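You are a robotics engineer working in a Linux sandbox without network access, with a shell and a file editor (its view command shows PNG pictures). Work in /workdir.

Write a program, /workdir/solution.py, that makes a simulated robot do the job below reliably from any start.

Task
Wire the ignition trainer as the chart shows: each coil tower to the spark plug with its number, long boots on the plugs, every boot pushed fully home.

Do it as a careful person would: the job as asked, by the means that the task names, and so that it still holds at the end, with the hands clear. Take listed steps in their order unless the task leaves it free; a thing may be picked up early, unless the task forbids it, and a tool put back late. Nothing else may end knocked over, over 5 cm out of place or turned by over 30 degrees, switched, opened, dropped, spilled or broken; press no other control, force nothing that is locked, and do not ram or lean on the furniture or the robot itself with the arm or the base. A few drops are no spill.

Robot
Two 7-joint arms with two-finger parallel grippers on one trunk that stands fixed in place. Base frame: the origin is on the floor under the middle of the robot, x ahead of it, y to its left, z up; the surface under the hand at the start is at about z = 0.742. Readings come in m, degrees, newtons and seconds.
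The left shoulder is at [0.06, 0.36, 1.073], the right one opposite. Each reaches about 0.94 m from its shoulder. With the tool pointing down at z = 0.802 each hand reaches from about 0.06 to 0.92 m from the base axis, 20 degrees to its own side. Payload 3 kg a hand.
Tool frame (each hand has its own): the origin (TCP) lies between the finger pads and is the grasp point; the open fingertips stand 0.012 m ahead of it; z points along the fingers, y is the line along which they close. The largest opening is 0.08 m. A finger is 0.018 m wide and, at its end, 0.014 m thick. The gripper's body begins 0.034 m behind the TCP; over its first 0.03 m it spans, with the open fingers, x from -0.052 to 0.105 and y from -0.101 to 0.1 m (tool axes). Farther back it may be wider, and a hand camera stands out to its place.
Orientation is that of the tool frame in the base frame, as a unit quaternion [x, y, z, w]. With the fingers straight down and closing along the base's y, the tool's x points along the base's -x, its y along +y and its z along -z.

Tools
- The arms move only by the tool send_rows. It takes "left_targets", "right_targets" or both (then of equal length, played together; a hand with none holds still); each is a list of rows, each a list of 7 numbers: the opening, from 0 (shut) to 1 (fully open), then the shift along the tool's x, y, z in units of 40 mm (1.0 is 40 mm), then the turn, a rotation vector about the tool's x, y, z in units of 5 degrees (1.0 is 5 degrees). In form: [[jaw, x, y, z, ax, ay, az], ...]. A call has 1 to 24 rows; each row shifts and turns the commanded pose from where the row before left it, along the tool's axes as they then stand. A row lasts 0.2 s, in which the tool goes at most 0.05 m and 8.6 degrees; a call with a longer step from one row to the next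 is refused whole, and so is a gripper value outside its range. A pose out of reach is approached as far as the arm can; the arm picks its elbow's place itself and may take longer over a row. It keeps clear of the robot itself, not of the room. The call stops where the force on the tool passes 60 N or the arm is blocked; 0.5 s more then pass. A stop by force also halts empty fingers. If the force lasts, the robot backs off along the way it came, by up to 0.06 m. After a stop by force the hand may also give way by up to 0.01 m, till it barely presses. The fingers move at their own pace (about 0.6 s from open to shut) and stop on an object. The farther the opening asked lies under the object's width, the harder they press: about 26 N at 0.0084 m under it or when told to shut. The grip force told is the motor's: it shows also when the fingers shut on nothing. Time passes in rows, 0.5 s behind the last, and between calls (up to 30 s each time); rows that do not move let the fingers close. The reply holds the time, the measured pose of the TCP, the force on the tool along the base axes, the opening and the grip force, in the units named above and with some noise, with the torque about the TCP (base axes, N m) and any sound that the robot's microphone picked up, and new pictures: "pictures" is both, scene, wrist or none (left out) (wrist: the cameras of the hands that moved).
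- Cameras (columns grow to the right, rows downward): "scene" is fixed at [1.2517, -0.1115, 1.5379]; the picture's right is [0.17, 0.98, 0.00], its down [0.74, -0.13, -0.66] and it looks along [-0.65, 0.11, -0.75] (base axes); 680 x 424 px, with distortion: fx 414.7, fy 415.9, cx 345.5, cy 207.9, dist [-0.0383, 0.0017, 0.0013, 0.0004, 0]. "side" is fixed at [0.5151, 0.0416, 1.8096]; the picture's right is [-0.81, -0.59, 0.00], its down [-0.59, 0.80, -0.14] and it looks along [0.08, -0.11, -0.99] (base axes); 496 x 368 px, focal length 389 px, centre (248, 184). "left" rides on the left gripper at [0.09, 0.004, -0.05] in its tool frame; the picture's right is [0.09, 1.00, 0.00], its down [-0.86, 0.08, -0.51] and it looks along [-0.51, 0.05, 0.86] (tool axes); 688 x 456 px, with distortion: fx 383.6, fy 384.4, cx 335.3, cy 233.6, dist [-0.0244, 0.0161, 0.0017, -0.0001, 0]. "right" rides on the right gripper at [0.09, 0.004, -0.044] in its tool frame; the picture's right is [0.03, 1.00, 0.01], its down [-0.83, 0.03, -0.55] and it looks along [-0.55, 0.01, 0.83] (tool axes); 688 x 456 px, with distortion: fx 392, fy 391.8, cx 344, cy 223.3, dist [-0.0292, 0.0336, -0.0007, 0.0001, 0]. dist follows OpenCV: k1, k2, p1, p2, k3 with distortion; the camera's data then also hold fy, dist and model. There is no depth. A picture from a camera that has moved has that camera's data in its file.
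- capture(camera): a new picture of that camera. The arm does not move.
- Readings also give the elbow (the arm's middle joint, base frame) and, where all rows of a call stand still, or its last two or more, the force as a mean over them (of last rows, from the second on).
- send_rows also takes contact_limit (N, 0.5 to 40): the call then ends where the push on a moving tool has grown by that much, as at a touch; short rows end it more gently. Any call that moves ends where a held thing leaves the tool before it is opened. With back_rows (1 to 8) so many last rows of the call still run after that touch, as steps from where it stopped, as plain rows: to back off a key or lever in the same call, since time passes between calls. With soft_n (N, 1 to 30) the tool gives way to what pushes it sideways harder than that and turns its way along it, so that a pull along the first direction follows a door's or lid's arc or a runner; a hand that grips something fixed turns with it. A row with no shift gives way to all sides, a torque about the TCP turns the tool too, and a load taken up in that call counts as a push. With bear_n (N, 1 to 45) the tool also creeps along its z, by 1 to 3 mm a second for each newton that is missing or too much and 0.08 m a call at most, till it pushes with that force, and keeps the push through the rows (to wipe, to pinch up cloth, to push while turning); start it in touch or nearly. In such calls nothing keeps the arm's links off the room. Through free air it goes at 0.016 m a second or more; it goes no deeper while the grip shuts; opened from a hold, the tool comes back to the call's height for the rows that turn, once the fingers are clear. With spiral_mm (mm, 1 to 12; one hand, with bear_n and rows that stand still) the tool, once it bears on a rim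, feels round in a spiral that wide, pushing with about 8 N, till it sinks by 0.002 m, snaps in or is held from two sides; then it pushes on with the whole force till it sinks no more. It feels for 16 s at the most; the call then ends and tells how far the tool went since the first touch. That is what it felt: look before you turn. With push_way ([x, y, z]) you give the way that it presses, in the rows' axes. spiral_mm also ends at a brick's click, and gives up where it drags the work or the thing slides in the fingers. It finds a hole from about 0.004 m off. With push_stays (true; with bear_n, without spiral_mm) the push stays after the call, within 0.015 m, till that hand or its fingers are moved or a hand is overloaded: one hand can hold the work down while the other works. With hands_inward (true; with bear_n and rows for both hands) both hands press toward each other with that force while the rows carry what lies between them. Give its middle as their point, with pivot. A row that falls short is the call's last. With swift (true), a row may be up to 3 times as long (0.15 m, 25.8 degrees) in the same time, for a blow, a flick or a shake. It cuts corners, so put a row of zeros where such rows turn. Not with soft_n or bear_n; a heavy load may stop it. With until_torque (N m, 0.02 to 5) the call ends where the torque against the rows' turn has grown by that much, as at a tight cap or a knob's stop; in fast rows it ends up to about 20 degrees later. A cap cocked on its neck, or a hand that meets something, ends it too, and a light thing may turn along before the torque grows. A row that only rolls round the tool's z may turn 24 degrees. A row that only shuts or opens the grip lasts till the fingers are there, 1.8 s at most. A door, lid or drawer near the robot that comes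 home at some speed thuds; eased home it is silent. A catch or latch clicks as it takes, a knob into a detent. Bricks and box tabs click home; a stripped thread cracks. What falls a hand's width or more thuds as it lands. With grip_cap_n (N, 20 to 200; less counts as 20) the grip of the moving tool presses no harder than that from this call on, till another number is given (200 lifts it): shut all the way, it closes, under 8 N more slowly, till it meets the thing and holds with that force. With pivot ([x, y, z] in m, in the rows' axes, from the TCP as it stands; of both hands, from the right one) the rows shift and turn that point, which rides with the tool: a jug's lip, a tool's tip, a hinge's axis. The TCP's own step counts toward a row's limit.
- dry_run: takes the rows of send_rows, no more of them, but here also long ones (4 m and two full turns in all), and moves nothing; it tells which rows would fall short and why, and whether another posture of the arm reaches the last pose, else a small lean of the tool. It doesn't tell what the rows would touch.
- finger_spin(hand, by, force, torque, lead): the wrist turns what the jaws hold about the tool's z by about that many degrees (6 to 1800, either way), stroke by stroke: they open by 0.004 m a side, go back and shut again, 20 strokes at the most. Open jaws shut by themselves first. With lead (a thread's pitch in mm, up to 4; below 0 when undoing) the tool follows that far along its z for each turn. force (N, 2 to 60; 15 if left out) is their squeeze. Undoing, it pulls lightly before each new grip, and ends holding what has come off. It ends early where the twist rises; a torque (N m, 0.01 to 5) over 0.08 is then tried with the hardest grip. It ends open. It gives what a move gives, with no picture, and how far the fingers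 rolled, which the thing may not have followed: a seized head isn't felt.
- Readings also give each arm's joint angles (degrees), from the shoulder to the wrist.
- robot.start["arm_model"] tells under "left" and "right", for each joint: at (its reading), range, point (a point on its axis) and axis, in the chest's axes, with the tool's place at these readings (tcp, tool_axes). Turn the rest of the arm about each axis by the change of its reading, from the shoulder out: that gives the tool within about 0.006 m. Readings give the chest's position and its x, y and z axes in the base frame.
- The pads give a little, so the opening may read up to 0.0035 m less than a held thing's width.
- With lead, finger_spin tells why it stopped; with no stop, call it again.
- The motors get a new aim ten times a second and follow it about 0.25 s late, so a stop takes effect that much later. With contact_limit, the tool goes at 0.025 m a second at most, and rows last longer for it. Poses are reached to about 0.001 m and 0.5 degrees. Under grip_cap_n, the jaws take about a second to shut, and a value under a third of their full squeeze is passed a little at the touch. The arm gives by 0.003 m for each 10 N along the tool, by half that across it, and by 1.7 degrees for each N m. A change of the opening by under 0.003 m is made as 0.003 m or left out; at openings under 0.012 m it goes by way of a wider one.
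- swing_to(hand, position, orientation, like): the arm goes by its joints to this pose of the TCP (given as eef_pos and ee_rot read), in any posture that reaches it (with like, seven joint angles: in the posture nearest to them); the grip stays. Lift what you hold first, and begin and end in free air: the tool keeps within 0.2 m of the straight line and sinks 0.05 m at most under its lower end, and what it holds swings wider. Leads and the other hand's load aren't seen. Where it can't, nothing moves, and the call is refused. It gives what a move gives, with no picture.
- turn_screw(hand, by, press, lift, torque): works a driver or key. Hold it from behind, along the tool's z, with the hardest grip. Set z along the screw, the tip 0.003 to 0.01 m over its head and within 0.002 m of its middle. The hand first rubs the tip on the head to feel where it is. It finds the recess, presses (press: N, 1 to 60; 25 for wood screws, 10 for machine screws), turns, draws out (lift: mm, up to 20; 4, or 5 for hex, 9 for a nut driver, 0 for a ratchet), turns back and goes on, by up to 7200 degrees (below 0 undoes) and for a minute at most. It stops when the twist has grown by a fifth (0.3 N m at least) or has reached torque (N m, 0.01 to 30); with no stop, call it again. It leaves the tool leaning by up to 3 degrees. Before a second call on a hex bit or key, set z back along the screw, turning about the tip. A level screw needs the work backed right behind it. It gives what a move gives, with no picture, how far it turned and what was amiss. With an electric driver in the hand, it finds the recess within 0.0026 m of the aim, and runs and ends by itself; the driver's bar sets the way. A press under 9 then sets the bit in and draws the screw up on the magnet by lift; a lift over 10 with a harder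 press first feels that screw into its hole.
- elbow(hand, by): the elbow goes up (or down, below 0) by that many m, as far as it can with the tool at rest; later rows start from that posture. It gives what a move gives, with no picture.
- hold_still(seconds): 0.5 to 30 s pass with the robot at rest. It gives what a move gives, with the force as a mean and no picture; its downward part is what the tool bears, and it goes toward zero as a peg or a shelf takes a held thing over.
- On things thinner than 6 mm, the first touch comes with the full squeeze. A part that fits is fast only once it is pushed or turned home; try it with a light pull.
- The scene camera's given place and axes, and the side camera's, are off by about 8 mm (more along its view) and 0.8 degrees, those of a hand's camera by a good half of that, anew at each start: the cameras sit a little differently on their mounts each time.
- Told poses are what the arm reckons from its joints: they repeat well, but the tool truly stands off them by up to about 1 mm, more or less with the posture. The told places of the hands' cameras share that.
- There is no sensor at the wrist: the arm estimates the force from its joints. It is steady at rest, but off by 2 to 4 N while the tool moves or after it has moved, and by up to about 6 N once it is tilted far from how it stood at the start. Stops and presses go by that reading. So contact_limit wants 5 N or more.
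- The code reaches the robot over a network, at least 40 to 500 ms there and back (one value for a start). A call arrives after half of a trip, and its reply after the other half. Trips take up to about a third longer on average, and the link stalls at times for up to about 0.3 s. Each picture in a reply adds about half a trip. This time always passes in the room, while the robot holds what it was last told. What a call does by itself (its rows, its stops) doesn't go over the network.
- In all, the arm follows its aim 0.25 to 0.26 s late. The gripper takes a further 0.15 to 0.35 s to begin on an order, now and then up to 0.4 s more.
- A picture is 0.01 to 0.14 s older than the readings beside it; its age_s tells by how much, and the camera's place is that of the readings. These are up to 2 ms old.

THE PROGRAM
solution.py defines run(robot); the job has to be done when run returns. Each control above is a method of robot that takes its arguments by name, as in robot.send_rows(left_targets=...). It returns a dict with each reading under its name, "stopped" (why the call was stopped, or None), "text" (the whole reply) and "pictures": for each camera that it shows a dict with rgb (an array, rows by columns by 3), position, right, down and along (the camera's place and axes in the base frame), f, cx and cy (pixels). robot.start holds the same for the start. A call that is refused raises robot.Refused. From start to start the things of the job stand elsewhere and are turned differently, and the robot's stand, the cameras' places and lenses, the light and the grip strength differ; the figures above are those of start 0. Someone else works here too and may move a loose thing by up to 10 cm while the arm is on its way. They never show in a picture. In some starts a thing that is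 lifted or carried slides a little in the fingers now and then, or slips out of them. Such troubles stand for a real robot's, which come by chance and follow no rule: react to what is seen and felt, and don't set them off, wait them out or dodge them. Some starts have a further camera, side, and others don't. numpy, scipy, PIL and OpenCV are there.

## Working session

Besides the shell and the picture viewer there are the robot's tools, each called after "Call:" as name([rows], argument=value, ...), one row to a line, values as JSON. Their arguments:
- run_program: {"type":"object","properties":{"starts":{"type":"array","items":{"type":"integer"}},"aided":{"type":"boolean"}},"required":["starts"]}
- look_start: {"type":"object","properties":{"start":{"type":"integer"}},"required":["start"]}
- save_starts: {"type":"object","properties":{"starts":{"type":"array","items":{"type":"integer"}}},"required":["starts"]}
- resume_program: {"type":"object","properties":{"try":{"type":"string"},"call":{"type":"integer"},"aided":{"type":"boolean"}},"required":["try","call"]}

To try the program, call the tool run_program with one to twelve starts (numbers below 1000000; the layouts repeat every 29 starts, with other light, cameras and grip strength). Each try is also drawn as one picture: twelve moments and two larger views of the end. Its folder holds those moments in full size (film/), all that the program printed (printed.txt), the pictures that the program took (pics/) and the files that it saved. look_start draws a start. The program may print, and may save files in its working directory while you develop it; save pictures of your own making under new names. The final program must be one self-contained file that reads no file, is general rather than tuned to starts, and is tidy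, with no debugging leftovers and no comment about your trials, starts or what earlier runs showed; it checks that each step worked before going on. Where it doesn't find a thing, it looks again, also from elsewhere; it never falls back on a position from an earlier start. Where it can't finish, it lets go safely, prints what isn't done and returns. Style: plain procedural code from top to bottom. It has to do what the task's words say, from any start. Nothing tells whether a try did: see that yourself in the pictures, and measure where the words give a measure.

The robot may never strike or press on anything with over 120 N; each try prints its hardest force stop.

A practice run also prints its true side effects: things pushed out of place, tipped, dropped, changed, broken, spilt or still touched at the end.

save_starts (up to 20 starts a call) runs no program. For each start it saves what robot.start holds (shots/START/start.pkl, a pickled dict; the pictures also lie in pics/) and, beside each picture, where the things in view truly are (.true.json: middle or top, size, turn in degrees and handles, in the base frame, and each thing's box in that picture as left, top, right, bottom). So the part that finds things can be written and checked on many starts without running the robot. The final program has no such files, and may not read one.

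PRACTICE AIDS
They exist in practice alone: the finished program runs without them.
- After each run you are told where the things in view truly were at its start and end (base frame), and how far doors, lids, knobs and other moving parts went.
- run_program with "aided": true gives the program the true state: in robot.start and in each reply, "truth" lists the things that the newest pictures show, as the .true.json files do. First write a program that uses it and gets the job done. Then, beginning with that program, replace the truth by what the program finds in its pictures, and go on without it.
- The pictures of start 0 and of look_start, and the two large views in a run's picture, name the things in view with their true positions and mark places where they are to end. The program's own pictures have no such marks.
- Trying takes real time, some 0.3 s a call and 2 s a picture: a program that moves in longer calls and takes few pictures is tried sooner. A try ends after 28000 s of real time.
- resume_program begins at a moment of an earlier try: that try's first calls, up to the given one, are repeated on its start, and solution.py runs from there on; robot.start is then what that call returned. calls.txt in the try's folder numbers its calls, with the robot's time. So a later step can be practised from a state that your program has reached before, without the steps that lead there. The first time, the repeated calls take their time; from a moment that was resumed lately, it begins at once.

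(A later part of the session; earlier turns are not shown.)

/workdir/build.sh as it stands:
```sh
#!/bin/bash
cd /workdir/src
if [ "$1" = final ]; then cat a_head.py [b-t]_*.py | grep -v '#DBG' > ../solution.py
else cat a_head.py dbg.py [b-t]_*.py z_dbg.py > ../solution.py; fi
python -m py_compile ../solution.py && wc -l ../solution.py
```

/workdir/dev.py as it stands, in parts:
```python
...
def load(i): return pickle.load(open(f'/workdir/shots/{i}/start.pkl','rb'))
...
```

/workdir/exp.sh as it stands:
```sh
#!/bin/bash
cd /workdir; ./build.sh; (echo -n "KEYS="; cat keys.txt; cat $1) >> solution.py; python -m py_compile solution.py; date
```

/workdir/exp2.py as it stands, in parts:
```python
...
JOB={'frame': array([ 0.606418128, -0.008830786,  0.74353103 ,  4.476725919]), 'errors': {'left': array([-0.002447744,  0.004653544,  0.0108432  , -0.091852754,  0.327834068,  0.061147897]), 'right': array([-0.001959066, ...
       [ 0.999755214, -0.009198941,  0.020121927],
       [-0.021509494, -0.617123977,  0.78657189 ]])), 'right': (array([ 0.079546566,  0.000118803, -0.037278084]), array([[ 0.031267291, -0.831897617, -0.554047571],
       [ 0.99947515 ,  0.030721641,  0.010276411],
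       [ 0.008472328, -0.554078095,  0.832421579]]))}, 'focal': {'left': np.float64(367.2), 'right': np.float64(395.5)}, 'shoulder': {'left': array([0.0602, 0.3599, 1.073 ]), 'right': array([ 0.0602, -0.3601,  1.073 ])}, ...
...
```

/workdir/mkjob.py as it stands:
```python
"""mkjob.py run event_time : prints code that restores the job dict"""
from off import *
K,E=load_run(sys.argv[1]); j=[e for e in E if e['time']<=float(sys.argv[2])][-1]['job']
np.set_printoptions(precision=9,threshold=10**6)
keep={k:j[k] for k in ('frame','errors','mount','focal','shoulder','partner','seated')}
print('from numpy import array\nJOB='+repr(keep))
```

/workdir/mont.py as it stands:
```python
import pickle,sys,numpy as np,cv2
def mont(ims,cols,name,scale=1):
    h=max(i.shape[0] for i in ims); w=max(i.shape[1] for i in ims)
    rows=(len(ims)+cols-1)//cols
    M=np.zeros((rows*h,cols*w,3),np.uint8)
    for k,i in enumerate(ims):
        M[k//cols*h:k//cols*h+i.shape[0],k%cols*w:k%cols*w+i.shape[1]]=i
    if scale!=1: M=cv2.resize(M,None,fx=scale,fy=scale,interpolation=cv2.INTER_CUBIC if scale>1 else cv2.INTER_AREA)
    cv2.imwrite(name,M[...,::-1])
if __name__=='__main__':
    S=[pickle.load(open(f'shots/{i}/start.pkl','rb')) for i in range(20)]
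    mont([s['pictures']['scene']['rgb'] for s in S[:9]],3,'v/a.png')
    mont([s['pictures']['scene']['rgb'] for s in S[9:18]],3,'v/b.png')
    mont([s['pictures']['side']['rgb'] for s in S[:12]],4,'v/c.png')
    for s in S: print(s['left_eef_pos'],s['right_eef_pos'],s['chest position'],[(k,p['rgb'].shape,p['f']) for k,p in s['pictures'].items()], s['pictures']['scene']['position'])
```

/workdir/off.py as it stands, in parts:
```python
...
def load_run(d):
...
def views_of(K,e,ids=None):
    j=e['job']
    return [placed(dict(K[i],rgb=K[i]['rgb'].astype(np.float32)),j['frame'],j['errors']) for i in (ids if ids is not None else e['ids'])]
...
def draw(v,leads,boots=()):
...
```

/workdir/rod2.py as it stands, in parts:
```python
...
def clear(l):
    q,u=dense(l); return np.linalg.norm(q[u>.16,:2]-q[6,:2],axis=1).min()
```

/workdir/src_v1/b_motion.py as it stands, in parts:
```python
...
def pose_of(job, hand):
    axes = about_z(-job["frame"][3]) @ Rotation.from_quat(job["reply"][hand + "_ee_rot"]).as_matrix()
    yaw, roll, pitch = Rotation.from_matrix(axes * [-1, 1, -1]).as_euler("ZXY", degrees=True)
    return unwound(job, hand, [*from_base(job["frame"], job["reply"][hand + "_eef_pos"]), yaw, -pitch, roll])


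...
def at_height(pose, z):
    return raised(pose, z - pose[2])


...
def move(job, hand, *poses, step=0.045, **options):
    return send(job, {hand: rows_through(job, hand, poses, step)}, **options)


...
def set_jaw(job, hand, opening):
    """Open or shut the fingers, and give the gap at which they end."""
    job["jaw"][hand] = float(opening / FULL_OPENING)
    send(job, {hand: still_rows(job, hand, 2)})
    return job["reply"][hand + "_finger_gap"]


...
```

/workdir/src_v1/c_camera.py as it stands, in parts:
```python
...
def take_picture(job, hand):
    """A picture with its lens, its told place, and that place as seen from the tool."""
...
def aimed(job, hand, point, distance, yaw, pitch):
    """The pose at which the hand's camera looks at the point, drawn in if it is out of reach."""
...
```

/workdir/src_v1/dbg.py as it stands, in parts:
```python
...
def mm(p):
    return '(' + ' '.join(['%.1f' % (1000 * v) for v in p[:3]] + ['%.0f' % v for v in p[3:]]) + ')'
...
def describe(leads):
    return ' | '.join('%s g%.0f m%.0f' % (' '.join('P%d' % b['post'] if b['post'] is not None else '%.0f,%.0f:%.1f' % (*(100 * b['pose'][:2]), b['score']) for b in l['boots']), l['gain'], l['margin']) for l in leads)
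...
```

View /workdir/v/a.png

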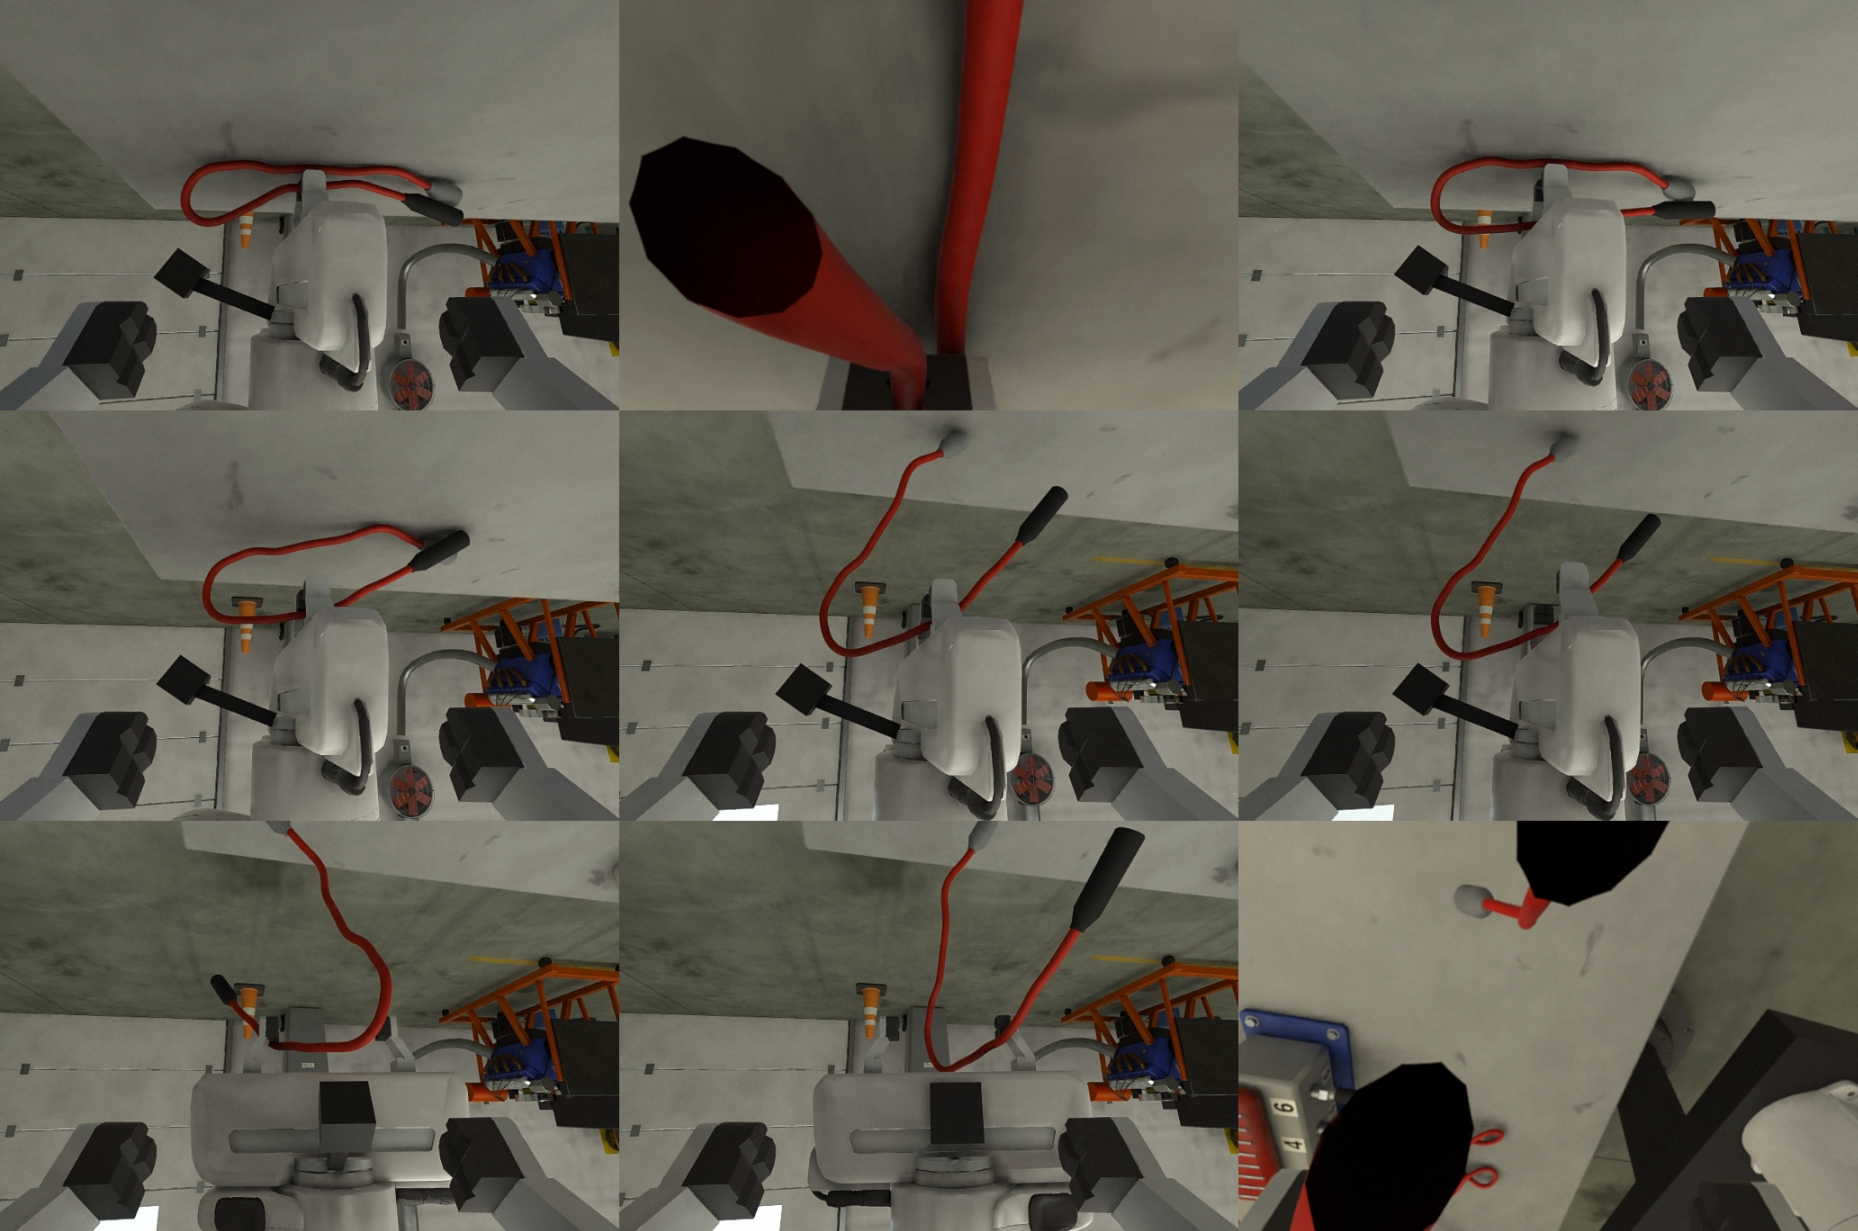

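```bash
cd /workdir && python mkjob.py 011_start4 1285 > exp2.py; cat >> exp2.py <<'E'
def _run(robot):
    job=dict(JOB,robot=robot,reply=robot.start,jaw={'left':1.0,'right':0.0})
    p=pose_of(job,'right'); print(mm(p))
    def see():
        take_picture(job,'left'); take_picture(job,'right'); print(job['reply']['time'],mm(pose_of(job,'right')))
    a=aimed(job,'left',p[:3]+[0,0,.08],.45,-80,25); move(job,'left',at_height(a,.3),a)
    set_jaw(job,'right',.022); move(job,'right',at_height(p,.13),contact_limit=15); set_jaw(job,'right',.08); see()
    for r in (30,-30,45,-45,0):
        move(job,'right',np.r_[p[:2],.13,p[3],0,r],contact_limit=15); see()
E
./exp.sh exp2.py; cat > m6.py <<'E'
from rod2 import *
import pickle
D=pickle.load(open('m5.pkl','rb'))
for (a,h,o),(a2,h2,o2) in zip(D[::2],D[1::2]):
    print('seg',a[0],'hangL',h[1].round(2),h2[1].round(2),'hangS',h[-2].round(2),h2[-2].round(2))
    Y=sorted({k[1] for k in o}); print('     ',' '.join('%5.2f'%y for y in Y))
    for x in sorted({k[0] for k in o})[::2]:
        print('%5.2f'%x,' '.join('%3.0f%s '%(100*min(clear(q[x,y][1]) for q in (o,o2)),'^' if max(q[x,y][1][:,2].max() for q in (o,o2))>.03 else ' ') for y in Y))
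E
python m6.py
```

```text
1124 ../solution.py
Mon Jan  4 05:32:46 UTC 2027
seg -1 hangL [-0.03  0.   -0.  ] [-0.03  0.   -0.  ] hangS [-0.05  0.05 -0.23] [-0.04  0.05 -0.17]
      -0.05 -0.00  0.05  0.10  0.15  0.20  0.25  0.30
-0.10   5     7     9    12    13    13    13    13  
 0.00   3     6     9    12    13    13    13    13  
 0.10   2     4     7     8    10    11    11    11  
 0.20   3     3     5     6     7     8     9     9  
 0.30   2     3     4     5     6     7     7     8  
seg 1 hangL [ 0.04 -0.   -0.  ] [ 0.04  0.   -0.  ] hangS [-0.01  0.05 -0.19] [ 0.01  0.04 -0.16]
      -0.05 -0.00  0.05  0.10  0.15  0.20  0.25  0.30
-0.10   4     7     9    11    13    13    13    13  
 0.00   3     6     8    12    13    13    13    13  
 0.10   2     4     7     9    10    10    11    11  
 0.20   2     3     5     6     7     8     9     9  
 0.30   2     3     4     5     6     7     7     8  
seg 3 hangL [ 0.09  0.   -0.02] [ 0.09  0.   -0.01] hangS [ 0.04  0.04 -0.17] [ 0.06  0.04 -0.14]
      -0.05 -0.00  0.05  0.10  0.15  0.20  0.25  0.30
-0.10   4     6     8    10    12    13    13    13  
 0.00   3     5     8    11    12    12    12    12  
 0.10   2     4     7     8     9    10    10    10  
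 0.20   2     3     5     6     7     8     8     9  
 0.30   2     3     4     5     6     7     7     8  
seg 5 hangL [ 0.12  0.   -0.07] [ 0.14  0.   -0.05] hangS [ 0.09  0.04 -0.17] [ 0.12  0.05 -0.13]
      -0.05 -0.00  0.05  0.10  0.15  0.20  0.25  0.30
-0.10   2     5     6     8     9    11    10    10  
 0.00   3     5     7     8     9     9     9     9  
 0.10   3     4     6     7     7     8     8     8  
 0.20   2     4     5     6     6     6     7     7  
 0.30   3     4     5     5     5     6     6     6  
seg 6 hangL [ 0.13 -0.   -0.1 ] [ 0.15 -0.   -0.08] hangS [ 0.12  0.04 -0.16] [ 0.16  0.05 -0.12]
      -0.30 -0.25 -0.20 -0.15 -0.10 -0.05 -0.00  0.05  0.10  0.15  0.20  0.25  0.30
-0.10   2     2     3     3     4     4     5     5     6     6     7     6     7  
 0.00   2     2     2     2     2     4     5     6     6     6     6     6     6  
 0.10   2     2     2     2     2     3     4     5     5     6     6     6     6  
 0.20   2     2     2     3     3     3     4     5     5     5     6     5     6  
 0.30   2     2     3     3     4     4     4     5     5     5     5     5     5  
seg 7 hangL [ 0.12 -0.02 -0.14] [ 0.15 -0.02 -0.11] hangS [ 0.16  0.03 -0.13] [ 0.18  0.03 -0.1 ]
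      -0.30 -0.25 -0.20 -0.15 -0.10 -0.05 -0.00  0.05  0.10  0.15  0.20  0.25  0.30
-0.10   7     8     8     7     6     5     5     3     3     3     3     3     3  
 0.00   7     7     7     7     6     5     5     4     3     1     2     3     2  
 0.10   7     7     6     6     6     5     5     4     3     2     2     2     2  
 0.20   6     6     6     6     6     5     5     4     4     3     3     2     2  
 0.30   6     6     6     6     5     5     5     4     4     4     4     3     3  
seg 8 hangL [ 0.1  -0.04 -0.15] [ 0.12 -0.04 -0.13] hangS [ 0.17  0.01 -0.1 ] [ 0.18  0.01 -0.07]
      -0.30 -0.25 -0.20 -0.15 -0.10 -0.05 -0.00  0.05  0.10  0.15  0.20  0.25  0.30
-0.10  12    13    12    10     8     7^    5     4     2     2     2     4     4  
 0.00  11    11    10    10     9     7     5     3     0     2     3     3     3  
 0.10  10     9     9     9     8     7     5     3     2     2     2     2     3  
 0.20   9     8     8     7     7     6     4     3     2     2     2     2     2  
 0.30   8     8     7     7     6     5     4     3     2     2     2     2     2  
seg 9 hangL [ 0.07 -0.05 -0.16] [ 0.09 -0.05 -0.15] hangS [ 0.16 -0.   -0.07] [ 0.17 -0.   -0.05]
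      -0.30 -0.25 -0.20 -0.15 -0.10 -0.05 -0.00  0.05  0.10  0.15  0.20  0.25  0.30
-0.10  13    13    13    13    10     8     6     2     2     2     3     6     6  
 0.00  13    13    13    12    10     8     5     3     2     3     4     5     5  
 0.10  11    11    11    10     9     7     5     2     2     3     3     4     4  
 0.20  10    10     9     8     7     6     4     2     2     2     2     3     3  
 0.30   9     8     8     7     6     5     3     2     2     2     2     2     3  
seg 10 hangL [ 0.03 -0.05 -0.17] [ 0.06 -0.04 -0.15] hangS [ 0.14 -0.   -0.05] [ 0.15 -0.   -0.03]
      -0.30 -0.25 -0.20 -0.15 -0.10 -0.05 -0.00  0.05  0.10  0.15  0.20  0.25  0.30
-0.10  13    13    13    13    13    13    12     2     3     5     7     7     7  
 0.00  13    13    13    13    12     9     6     3     2     4     6     7     7  
 0.10  13    12    12    11    10     7     5     2     2     3     4     5     5  
 0.20  11    10    10     9     8     6     3     0^    2     2     3     3     4  
 0.30   9     9     8     7     6     5     3     2     2     2     2     2     3  
seg 11 hangL [-0.01 -0.05 -0.18] [ 0.03 -0.04 -0.15] hangS [ 0.12 -0.   -0.03] [ 0.12 -0.   -0.01]
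      -0.30 -0.25 -0.20 -0.15 -0.10 -0.05 -0.00  0.05
-0.10  13    13    13    13    13    13^   13^    2  
 0.00  13    13    13    13    13    11     8     4  
 0.10  13    13    13    12    10     8     5     2  
 0.20  11    11    10     9     8     6     3     2  
 0.30   9     9     8     7     6     5     3     2  
seg 13 hangL [-0.04 -0.04 -0.2 ] [-0.02 -0.05 -0.16] hangS [ 0.07 -0.   -0.  ] [ 0.07 -0.   -0.  ]
      -0.30 -0.25 -0.20 -0.15 -0.10 -0.05 -0.00  0.05
-0.10  13    13    13    13    13    13    13     3  
 0.00  13    13    13    13    13    11     9     4  
 0.10  13    13    13    13    10     8     4     2  
 0.20  11    11    10     9     7     6     3     2  
 0.30  10     9     8     7     6     5     3     2  
seg 15 hangL [-0.09 -0.04 -0.27] [-0.06 -0.04 -0.2 ] hangS [ 0.01 -0.    0.  ] [ 0.01 -0.    0.  ]
      -0.30 -0.25 -0.20 -0.15 -0.10 -0.05 -0.00  0.05
-0.10  13    13    13    13    13    13    13     8  
 0.00  13    13    13    13    13    11     8     4  
 0.10  13    13    13    13    11     8     4     2  
 0.20  12    11    10     9     7     6     3     1  
 0.30  10     9     8     7     6     5     3     2  
seg 16 hangL [-0.11 -0.03 -0.3 ] [-0.08 -0.05 -0.22] hangS [-0.02  0.   -0.  ] [-0.02 -0.   -0.  ]
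      -0.30 -0.25 -0.20 -0.15 -0.10 -0.05 -0.00  0.05
-0.10  13    13    13    13    13    13    13    13  
 0.00  13    13    13    13    13    10     7     4  
 0.10  13    13    13    13    11     7     4     3  
 0.20  13    12    11     9     8     6     2     2  
 0.30  11    10     9     6     2     2     3     2  
```

Call:
resume_program(try="011_start4", call=421)

```text
start 4: the program ran to its end; ended at 1312 s after 21 calls; force stops 0; side effects: ig lead3 is still touched; picture: runs/013_start4/film.png
truly, at the start (base frame, m): ignition lead middle [0.439, 0.295, 0.748]; long boot middle [0.345, 0.208, 0.752], turned -144.0 degrees; short boot middle [0.404, 0.166, 0.753], turned 114.0 degrees; ignition lead middle [0.406, -0.077, 0.748]; long boot middle [0.326, 0.019, 0.752], turned -120.0 degrees; short boot middle [0.39, 0.061, 0.753], turned 127.0 degrees; ignition lead middle [0.407, -0.436, 0.763]; long boot middle [0.366, -0.322, 0.752], turned 18.0 degrees; short boot middle [0.397, -0.306, 0.754], turned 0.0 degrees; ignition lead middle [0.565, 0.283, 0.748]; long boot middle [0.519, 0.169, 0.752], turned -17.0 degrees; short boot middle [0.563, 0.148, 0.753], turned 92.0 degrees; ignition lead middle [0.485, 0.105, 0.748]; long boot middle [0.448, -0.006, 0.752], turned -64.0 degrees; short boot middle [0.49, -0.032, 0.753], turned 81.0 degrees; ignition lead middle [0.473, -0.457, 0.758]
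truly, at the end (base frame, m): ignition lead middle [0.507, 0.071, 0.79]; long boot middle [0.577, 0.229, 0.796], turned -75.0 degrees; short boot middle [0.61, -0.072, 0.796], turned 95.0 degrees; ignition lead middle [0.518, -0.22, 0.776]; long boot middle [0.62, -0.308, 0.796], turned -177.0 degrees; short boot middle [0.612, -0.111, 0.796], turned -132.0 degrees; ignition lead middle [0.478, -0.608, 0.849]; long boot middle [0.577, -0.563, 0.791], turned 110.0 degrees; short boot middle [0.552, -0.585, 0.758], turned 87.0 degrees; ignition lead middle [0.565, 0.283, 0.748]; long boot middle [0.519, 0.169, 0.752], turned 167.0 degrees; short boot middle [0.563, 0.148, 0.753], turned 92.0 degrees; ignition lead middle [0.485, 0.086, 0.774]; long boot middle [0.581, 0.17, 0.795], turned -124.0 degrees; short boot middle [0.603, 0.011, 0.796], turned 74.0 degrees; ignition lead middle [0.508, -0.123, 0.776]
(-154.7 -541.9 19.3 -2 -0 0)
1297.8 (-154.6 -540.9 129.8 -2 -0 0)
1299.7 (-154.1 -542.3 130.7 -2 0 30)
1302.4 (-155.5 -541.9 129.2 -2 -0 -30)
1305.5 (-154.7 -542.0 130.3 -2 -0 45)
1308.9 (-154.5 -542.0 129.8 -2 -0 -45)
1311.2 (-153.8 -542.0 130.7 -2 0 0)
```

```bash
cd /workdir && cat > z1.py <<'E'
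from off import *
K,E=load_run('013_start4')
mont([K[i]['rgb'][::-1,::-1][100:400,130:560].copy() for i in (0,2,4,6,8,10)],3,'v/a.png',1.2)
E
python z1.py
```

```text
(no output)
```

View /workdir/v/a.png

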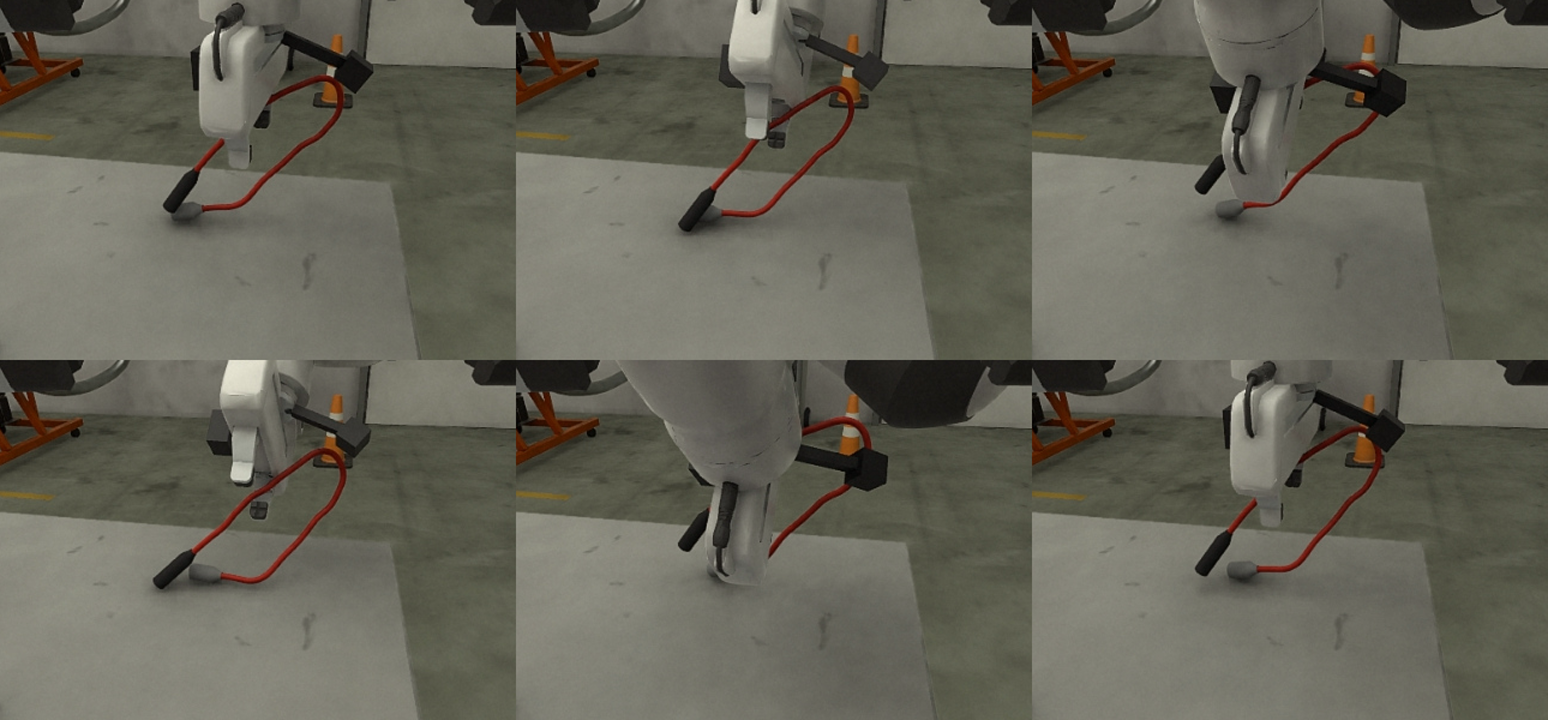

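```bash
cd /workdir && python mkjob.py 011_start4 1285 > exp2.py; cat >> exp2.py <<'E'
def _run(robot):
    job=dict(JOB,robot=robot,reply=robot.start,jaw={'left':1.0,'right':0.0})
    p=pose_of(job,'right')
    def see():
        take_picture(job,'left')
    a=aimed(job,'left',p[:3]+[0,0,.05],.4,-55,25); move(job,'left',at_height(a,.3),a)
    set_jaw(job,'right',.022); move(job,'right',at_height(p,.17),contact_limit=15); set_jaw(job,'right',.08); see()
    move(job,'right',at_height(p,.03),contact_limit=15); see()
    move(job,'right',at_height(p,.03)+[0,-.03,0,0,0,0],contact_limit=15); see()
    move(job,'right',at_height(p,.06)+[0,-.045,0,0,0,0],contact_limit=15); see()
    move(job,'right',at_height(p,.1)+[0,-.06,0,0,0,0],contact_limit=15); see()
    move(job,'right',at_height(p,.17)+[0,-.06,0,0,0,0],contact_limit=15); see()
E
./exp.sh exp2.py; cat > z1.py <<'E'
from off import *
K,E=load_run(sys.argv[1])
mont([k['rgb'][::-1,::-1][100:400,130:560].copy() for k in K],3,'v/a.png',1)
E
```

```text
1124 ../solution.py
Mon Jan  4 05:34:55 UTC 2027
```

Call:
resume_program(try="011_start4", call=421)

```text
start 4: the program ran to its end; ended at 1318 s after 15 calls; force stops 0; side effects: ig lead3 is still touched; picture: runs/014_start4/film.png
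truly, at the start (base frame, m): ignition lead middle [0.439, 0.295, 0.748]; long boot middle [0.345, 0.208, 0.752], turned -144.0 degrees; short boot middle [0.404, 0.166, 0.753], turned 114.0 degrees; ignition lead middle [0.406, -0.077, 0.748]; long boot middle [0.326, 0.019, 0.752], turned -120.0 degrees; short boot middle [0.39, 0.061, 0.753], turned 127.0 degrees; ignition lead middle [0.407, -0.436, 0.763]; long boot middle [0.366, -0.322, 0.752], turned 18.0 degrees; short boot middle [0.397, -0.306, 0.754], turned 0.0 degrees; ignition lead middle [0.565, 0.283, 0.748]; long boot middle [0.519, 0.169, 0.752], turned -17.0 degrees; short boot middle [0.563, 0.148, 0.753], turned 92.0 degrees; ignition lead middle [0.485, 0.105, 0.748]; long boot middle [0.448, -0.006, 0.752], turned -64.0 degrees; short boot middle [0.49, -0.032, 0.753], turned 81.0 degrees; ignition lead middle [0.473, -0.457, 0.758]
truly, at the end (base frame, m): ignition lead middle [0.507, 0.071, 0.79]; long boot middle [0.577, 0.229, 0.796], turned -75.0 degrees; short boot middle [0.61, -0.072, 0.796], turned 95.0 degrees; ignition lead middle [0.518, -0.22, 0.776]; long boot middle [0.62, -0.308, 0.796], turned -177.0 degrees; short boot middle [0.612, -0.111, 0.796], turned -132.0 degrees; ignition lead middle [0.478, -0.684, 0.88]; long boot middle [0.547, -0.596, 0.837], turned 141.0 degrees; short boot middle [0.535, -0.643, 0.762], turned 124.0 degrees; ignition lead middle [0.565, 0.283, 0.748]; long boot middle [0.519, 0.169, 0.752], turned 167.0 degrees; short boot middle [0.563, 0.148, 0.753], turned 92.0 degrees; ignition lead middle [0.485, 0.086, 0.774]; long boot middle [0.581, 0.17, 0.795], turned -124.0 degrees; short boot middle [0.603, 0.011, 0.796], turned 74.0 degrees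; ignition lead middle [0.508, -0.123, 0.776]
```

```bash
cd /workdir && python z1.py 014_start4
```

```text
(no output)
```

View /workdir/v/a.png

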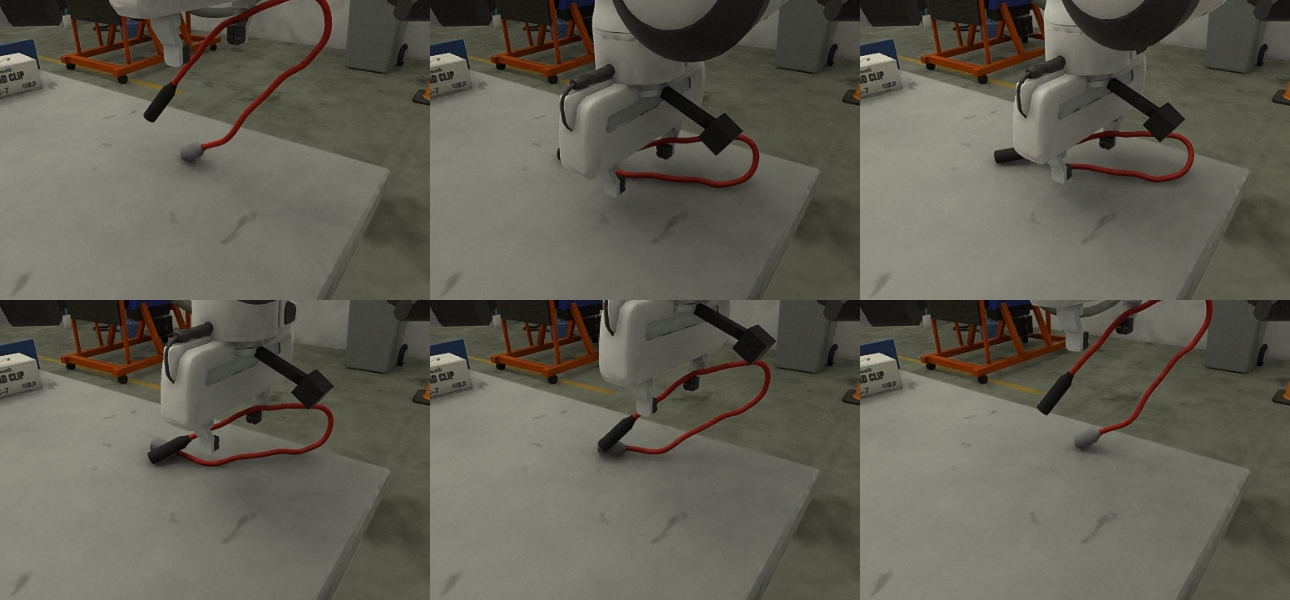

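```bash
cd /workdir && cat > z2.py <<'E'
from off import *
K,E=load_run('012_start4')
mont([np.clip(K[i]['rgb'][170:310,250:490][::-1,::-1]*1.6,0,255).astype(np.uint8) for i in (10,12)],2,'v/a.png',3.4)
E
python z2.py
```

```text
(no output)
```

View /workdir/v/a.png

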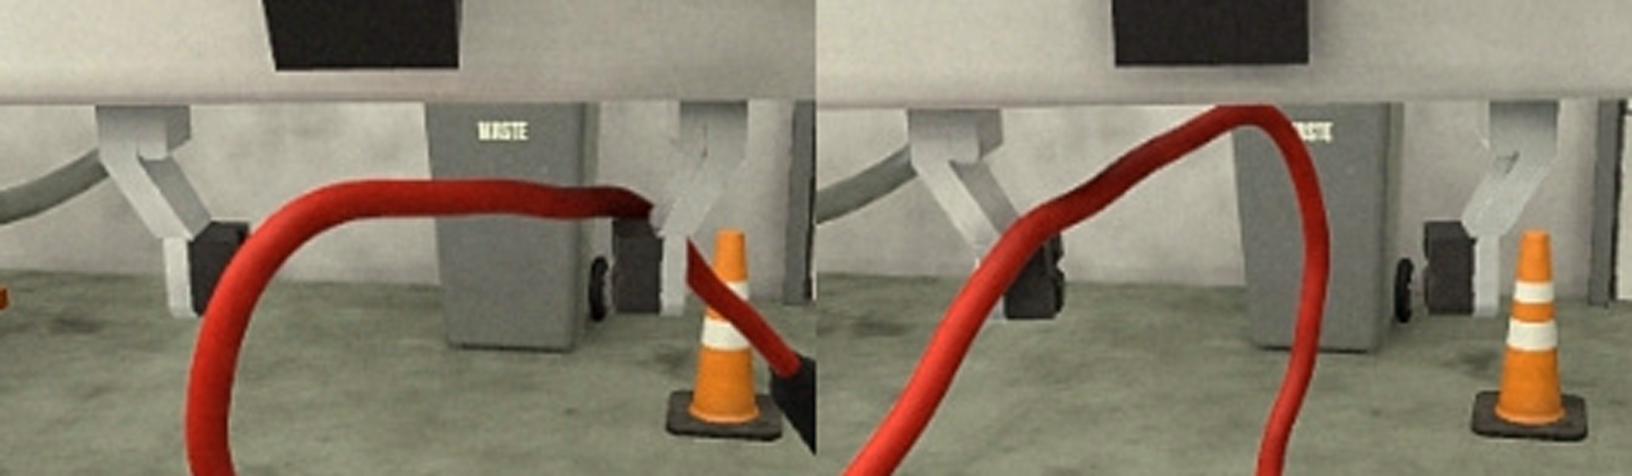

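```bash
cd /workdir && python mkjob.py 011_start4 1285 > exp2.py; cat >> exp2.py <<'E'
def _run(robot):
    job=dict(JOB,robot=robot,reply=robot.start,jaw={'left':1.0,'right':0.0})
    p=pose_of(job,'right')
    def see():
        take_picture(job,'left'); print(job['reply']['time'],mm(pose_of(job,'right')),job['reply'].get('heard'),job['reply']['stopped'],job['reply']['right_joint angles'])
    a=aimed(job,'left',p[:3]+[0,0,.08],.45,-45,25); move(job,'left',at_height(a,.3),a)
    set_jaw(job,'right',.022); move(job,'right',at_height(p,.17),contact_limit=15); set_jaw(job,'right',.08); see()
    for r in (75,-55,-65,-80,0):
        move(job,'right',np.r_[p[:2],.17,p[3],0,r],contact_limit=20); see()
E
./exp.sh exp2.py
```

```text
1124 ../solution.py
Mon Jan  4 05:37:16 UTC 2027
```

Call:
resume_program(try="011_start4", call=421)

```text
start 4: the program ran to its end; ended at 1313 s after 15 calls; force stops 0; side effects: none; picture: runs/015_start4/film.png
truly, at the start (base frame, m): ignition lead middle [0.439, 0.295, 0.748]; long boot middle [0.345, 0.208, 0.752], turned -144.0 degrees; short boot middle [0.404, 0.166, 0.753], turned 114.0 degrees; ignition lead middle [0.406, -0.077, 0.748]; long boot middle [0.326, 0.019, 0.752], turned -120.0 degrees; short boot middle [0.39, 0.061, 0.753], turned 127.0 degrees; ignition lead middle [0.407, -0.436, 0.763]; long boot middle [0.366, -0.322, 0.752], turned 18.0 degrees; short boot middle [0.397, -0.306, 0.754], turned 0.0 degrees; ignition lead middle [0.565, 0.283, 0.748]; long boot middle [0.519, 0.169, 0.752], turned -17.0 degrees; short boot middle [0.563, 0.148, 0.753], turned 92.0 degrees; ignition lead middle [0.485, 0.105, 0.748]; long boot middle [0.448, -0.006, 0.752], turned -64.0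 degrees; short boot middle [0.49, -0.032, 0.753], turned 81.0 degrees; ignition lead middle [0.473, -0.457, 0.758]
truly, at the end (base frame, m): ignition lead middle [0.507, 0.071, 0.79]; long boot middle [0.577, 0.229, 0.796], turned -75.0 degrees; short boot middle [0.61, -0.072, 0.796], turned 95.0 degrees; ignition lead middle [0.518, -0.22, 0.776]; long boot middle [0.62, -0.308, 0.796], turned -177.0 degrees; short boot middle [0.612, -0.111, 0.796], turned -132.0 degrees; ignition lead middle [0.385, -0.531, 0.763]; long boot middle [0.504, -0.557, 0.756], turned 75.0 degrees; short boot middle [0.49, -0.584, 0.754], turned 37.0 degrees; ignition lead middle [0.565, 0.283, 0.748]; long boot middle [0.519, 0.169, 0.752], turned 167.0 degrees; short boot middle [0.563, 0.148, 0.753], turned 92.0 degrees; ignition lead middle [0.485, 0.086, 0.774]; long boot middle [0.581, 0.17, 0.795], turned -124.0 degrees; short boot middle [0.603, 0.011, 0.796], turned 74.0 degrees; ignition lead middle [0.508, -0.123, 0.776]
1299.6 (-155.2 -540.5 169.4 -2 -0 0) None None [69.1, -48.1, -93.0, 136.4, -59.7, 59.3, 13.2]
1302.4 (-154.0 -542.8 170.2 -2 -0 75) None None [73.2, -83.6, -104.0, 109.3, -13.2, 86.8, -15.0]
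1307.2 (-154.1 -542.7 170.0 -2 -0 -49) None None [85.8, -34.4, -95.8, 143.0, -94.7, 77.6, 48.7]
1309.6 (-154.4 -542.1 170.7 -2 0 -54) thud None [85.4, -81.5, -89.7, 146.4, -124.3, 122.1, 39.4]
1310.7 (-154.4 -542.0 170.6 -2 0 -54) None None [85.4, -81.5, -89.7, 146.3, -124.3, 122.0, 39.3]
1312.9 (-153.8 -541.9 170.7 -2 0 -0) None None [70.2, -82.6, -85.3, 134.0, -81.4, 88.2, 21.7]
```

```bash
cd /workdir && python z1.py 015_start4
```

```text
(no output)
```

View /workdir/v/a.png

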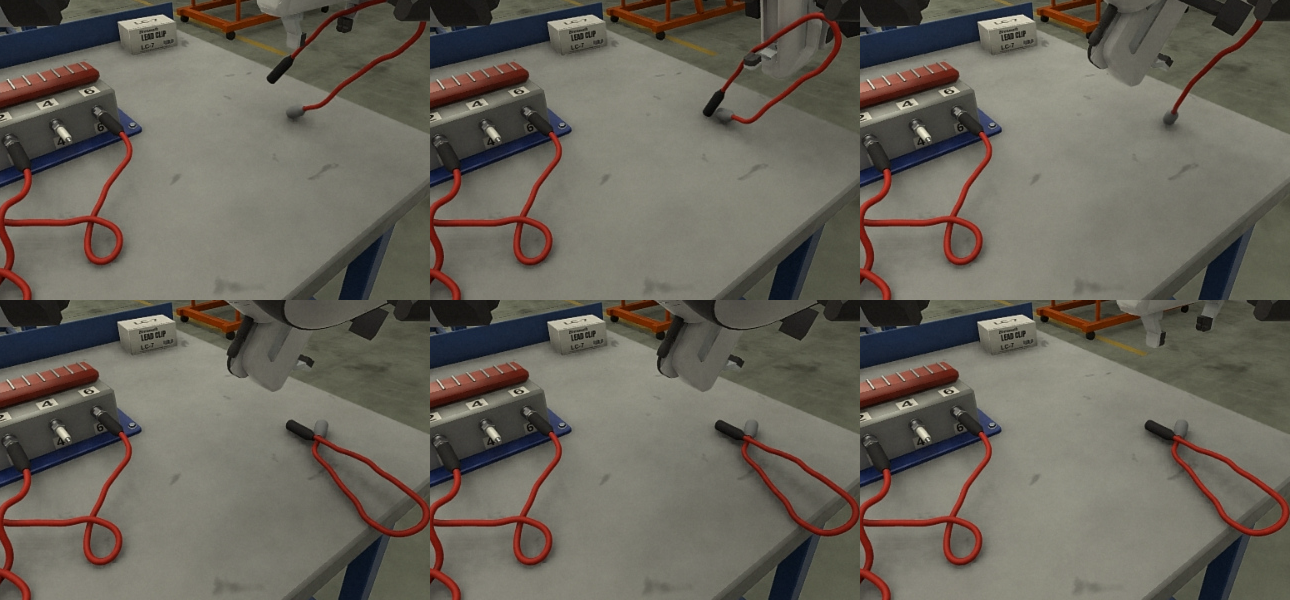

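```bash
cd /workdir && cat > sv.py <<'E'
"""sv.py cols scale run:survey:viewindex[d] ... : survey pictures"""
from off import *
ims=[]; C={}
for a in sys.argv[3:]:
    d,n,vs=a.split(':')
    if d not in C: C={d:load_run(d)}
    K,E=C[d]; e=[e for e in E if 'ids' in e][int(n)]; print(a,describe(e['leads']))
    for v in vs.split(','):
        im=draw(views_of(K,e,[e['ids'][int(v.rstrip('d'))]])[0],e['leads'] if v.endswith('d') else [])[::-1,::-1].copy()
        cv2.putText(im,f'{d[4:]}:{n}:{v}',(3,450),0,.6,(255,255,255),1,cv2.LINE_AA); ims.append(im)
mont(ims,int(sys.argv[1]),'v/a.png',float(sys.argv[2]))
E
python sv.py 3 .85 011_start2:3:2d 011_start2:4:2d 011_start2:10:3d 011_start8:7:2d 011_start4:7:3d 011_start6:1:2d 011_start17:16:2d 011_start17:19:2d 011_start19:7:3d
```

```text
011_start2:3:2d P3 P9 g20 minf | P2 -16,38:0.9 g26 m26 | -12,24:0.9 -7,25:0.9 g25 m23 | -26,-29:0.9 -20,-25:1.0 g25 m25 | -16,-19:0.9 -14,-9:0.6 g7 m7
011_start2:4:2d P3 P9 g18 minf | -12,24:0.8 -7,25:0.9 g25 m25 | -26,-29:0.9 -20,-25:1.0 g24 m24 | P2 -11,38:0.9 g24 m21 | -16,-19:0.9 2,-3:0.0 g0 m0
011_start2:10:3d P0 P6 g19 minf | P2 P8 g-221 minf | P3 P9 g18 minf | P4 -16,-45:0.9 g23 m8 | -26,-29:0.9 -20,-25:0.0 g0 m0 | -4,-17:0.6 1,-19:0.0 g0 m0
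011_start8:7:2d P0 P6 g11 minf | P2 P8 g23 minf | -28,-29:0.9 -27,-26:1.0 g25 m7 | -10,-30:0.9 -7,-31:0.8 g24 m7 | -24,-9:0.9 -21,-5:0.8 g24 m24 | P1 -17,40:0.9 g16 m16
011_start4:7:3d P1 P10 g17 minf | P2 P8 g19 minf | P5 P11 g16 minf | -25,-32:0.8 -24,-29:0.8 g22 m15 | P3 3,-23:0.0 g0 m0 | -6,-30:0.0 -13,-41:0.8 g0 m0
011_start6:1:2d -14,-27:0.9 -10,-24:0.9 g25 m25 | -28,-23:1.0 -17,-19:1.0 g25 m25 | -27,9:0.9 -24,10:1.0 g24 m24 | -10,29:0.9 -5,28:0.9 g23 m17 | P2 -14,46:0.8 g22 m14 | -39,-9:0.0 -21,27:0.6 g0 m0
011_start17:16:2d P0 P6 g20 minf | P3 P9 g22 minf | P5 P11 g18 minf | -5,58:0.8 1,57:0.7 g24 m24 | -21,-68:0.6 -21,-71:0.7 g19 m19 | P2 -3,19:0.0 g0 m0
011_start17:19:2d P0 P6 g20 minf | P2 P8 g18 minf | P3 P9 g22 minf | P5 P11 g18 minf | P1 -14,41:0.8 g23 m23 | -21,-68:0.6 -21,-71:0.8 g19 m19
011_start19:7:3d P0 P6 g20 minf | P3 P9 g17 minf | P5 P11 g15 minf | -5,21:0.9 -1,17:0.7 g23 m23 | P4 -14,-41:0.8 g20 m11 | -5,-29:0.7 -15,-40:0.0 g0 m0
```

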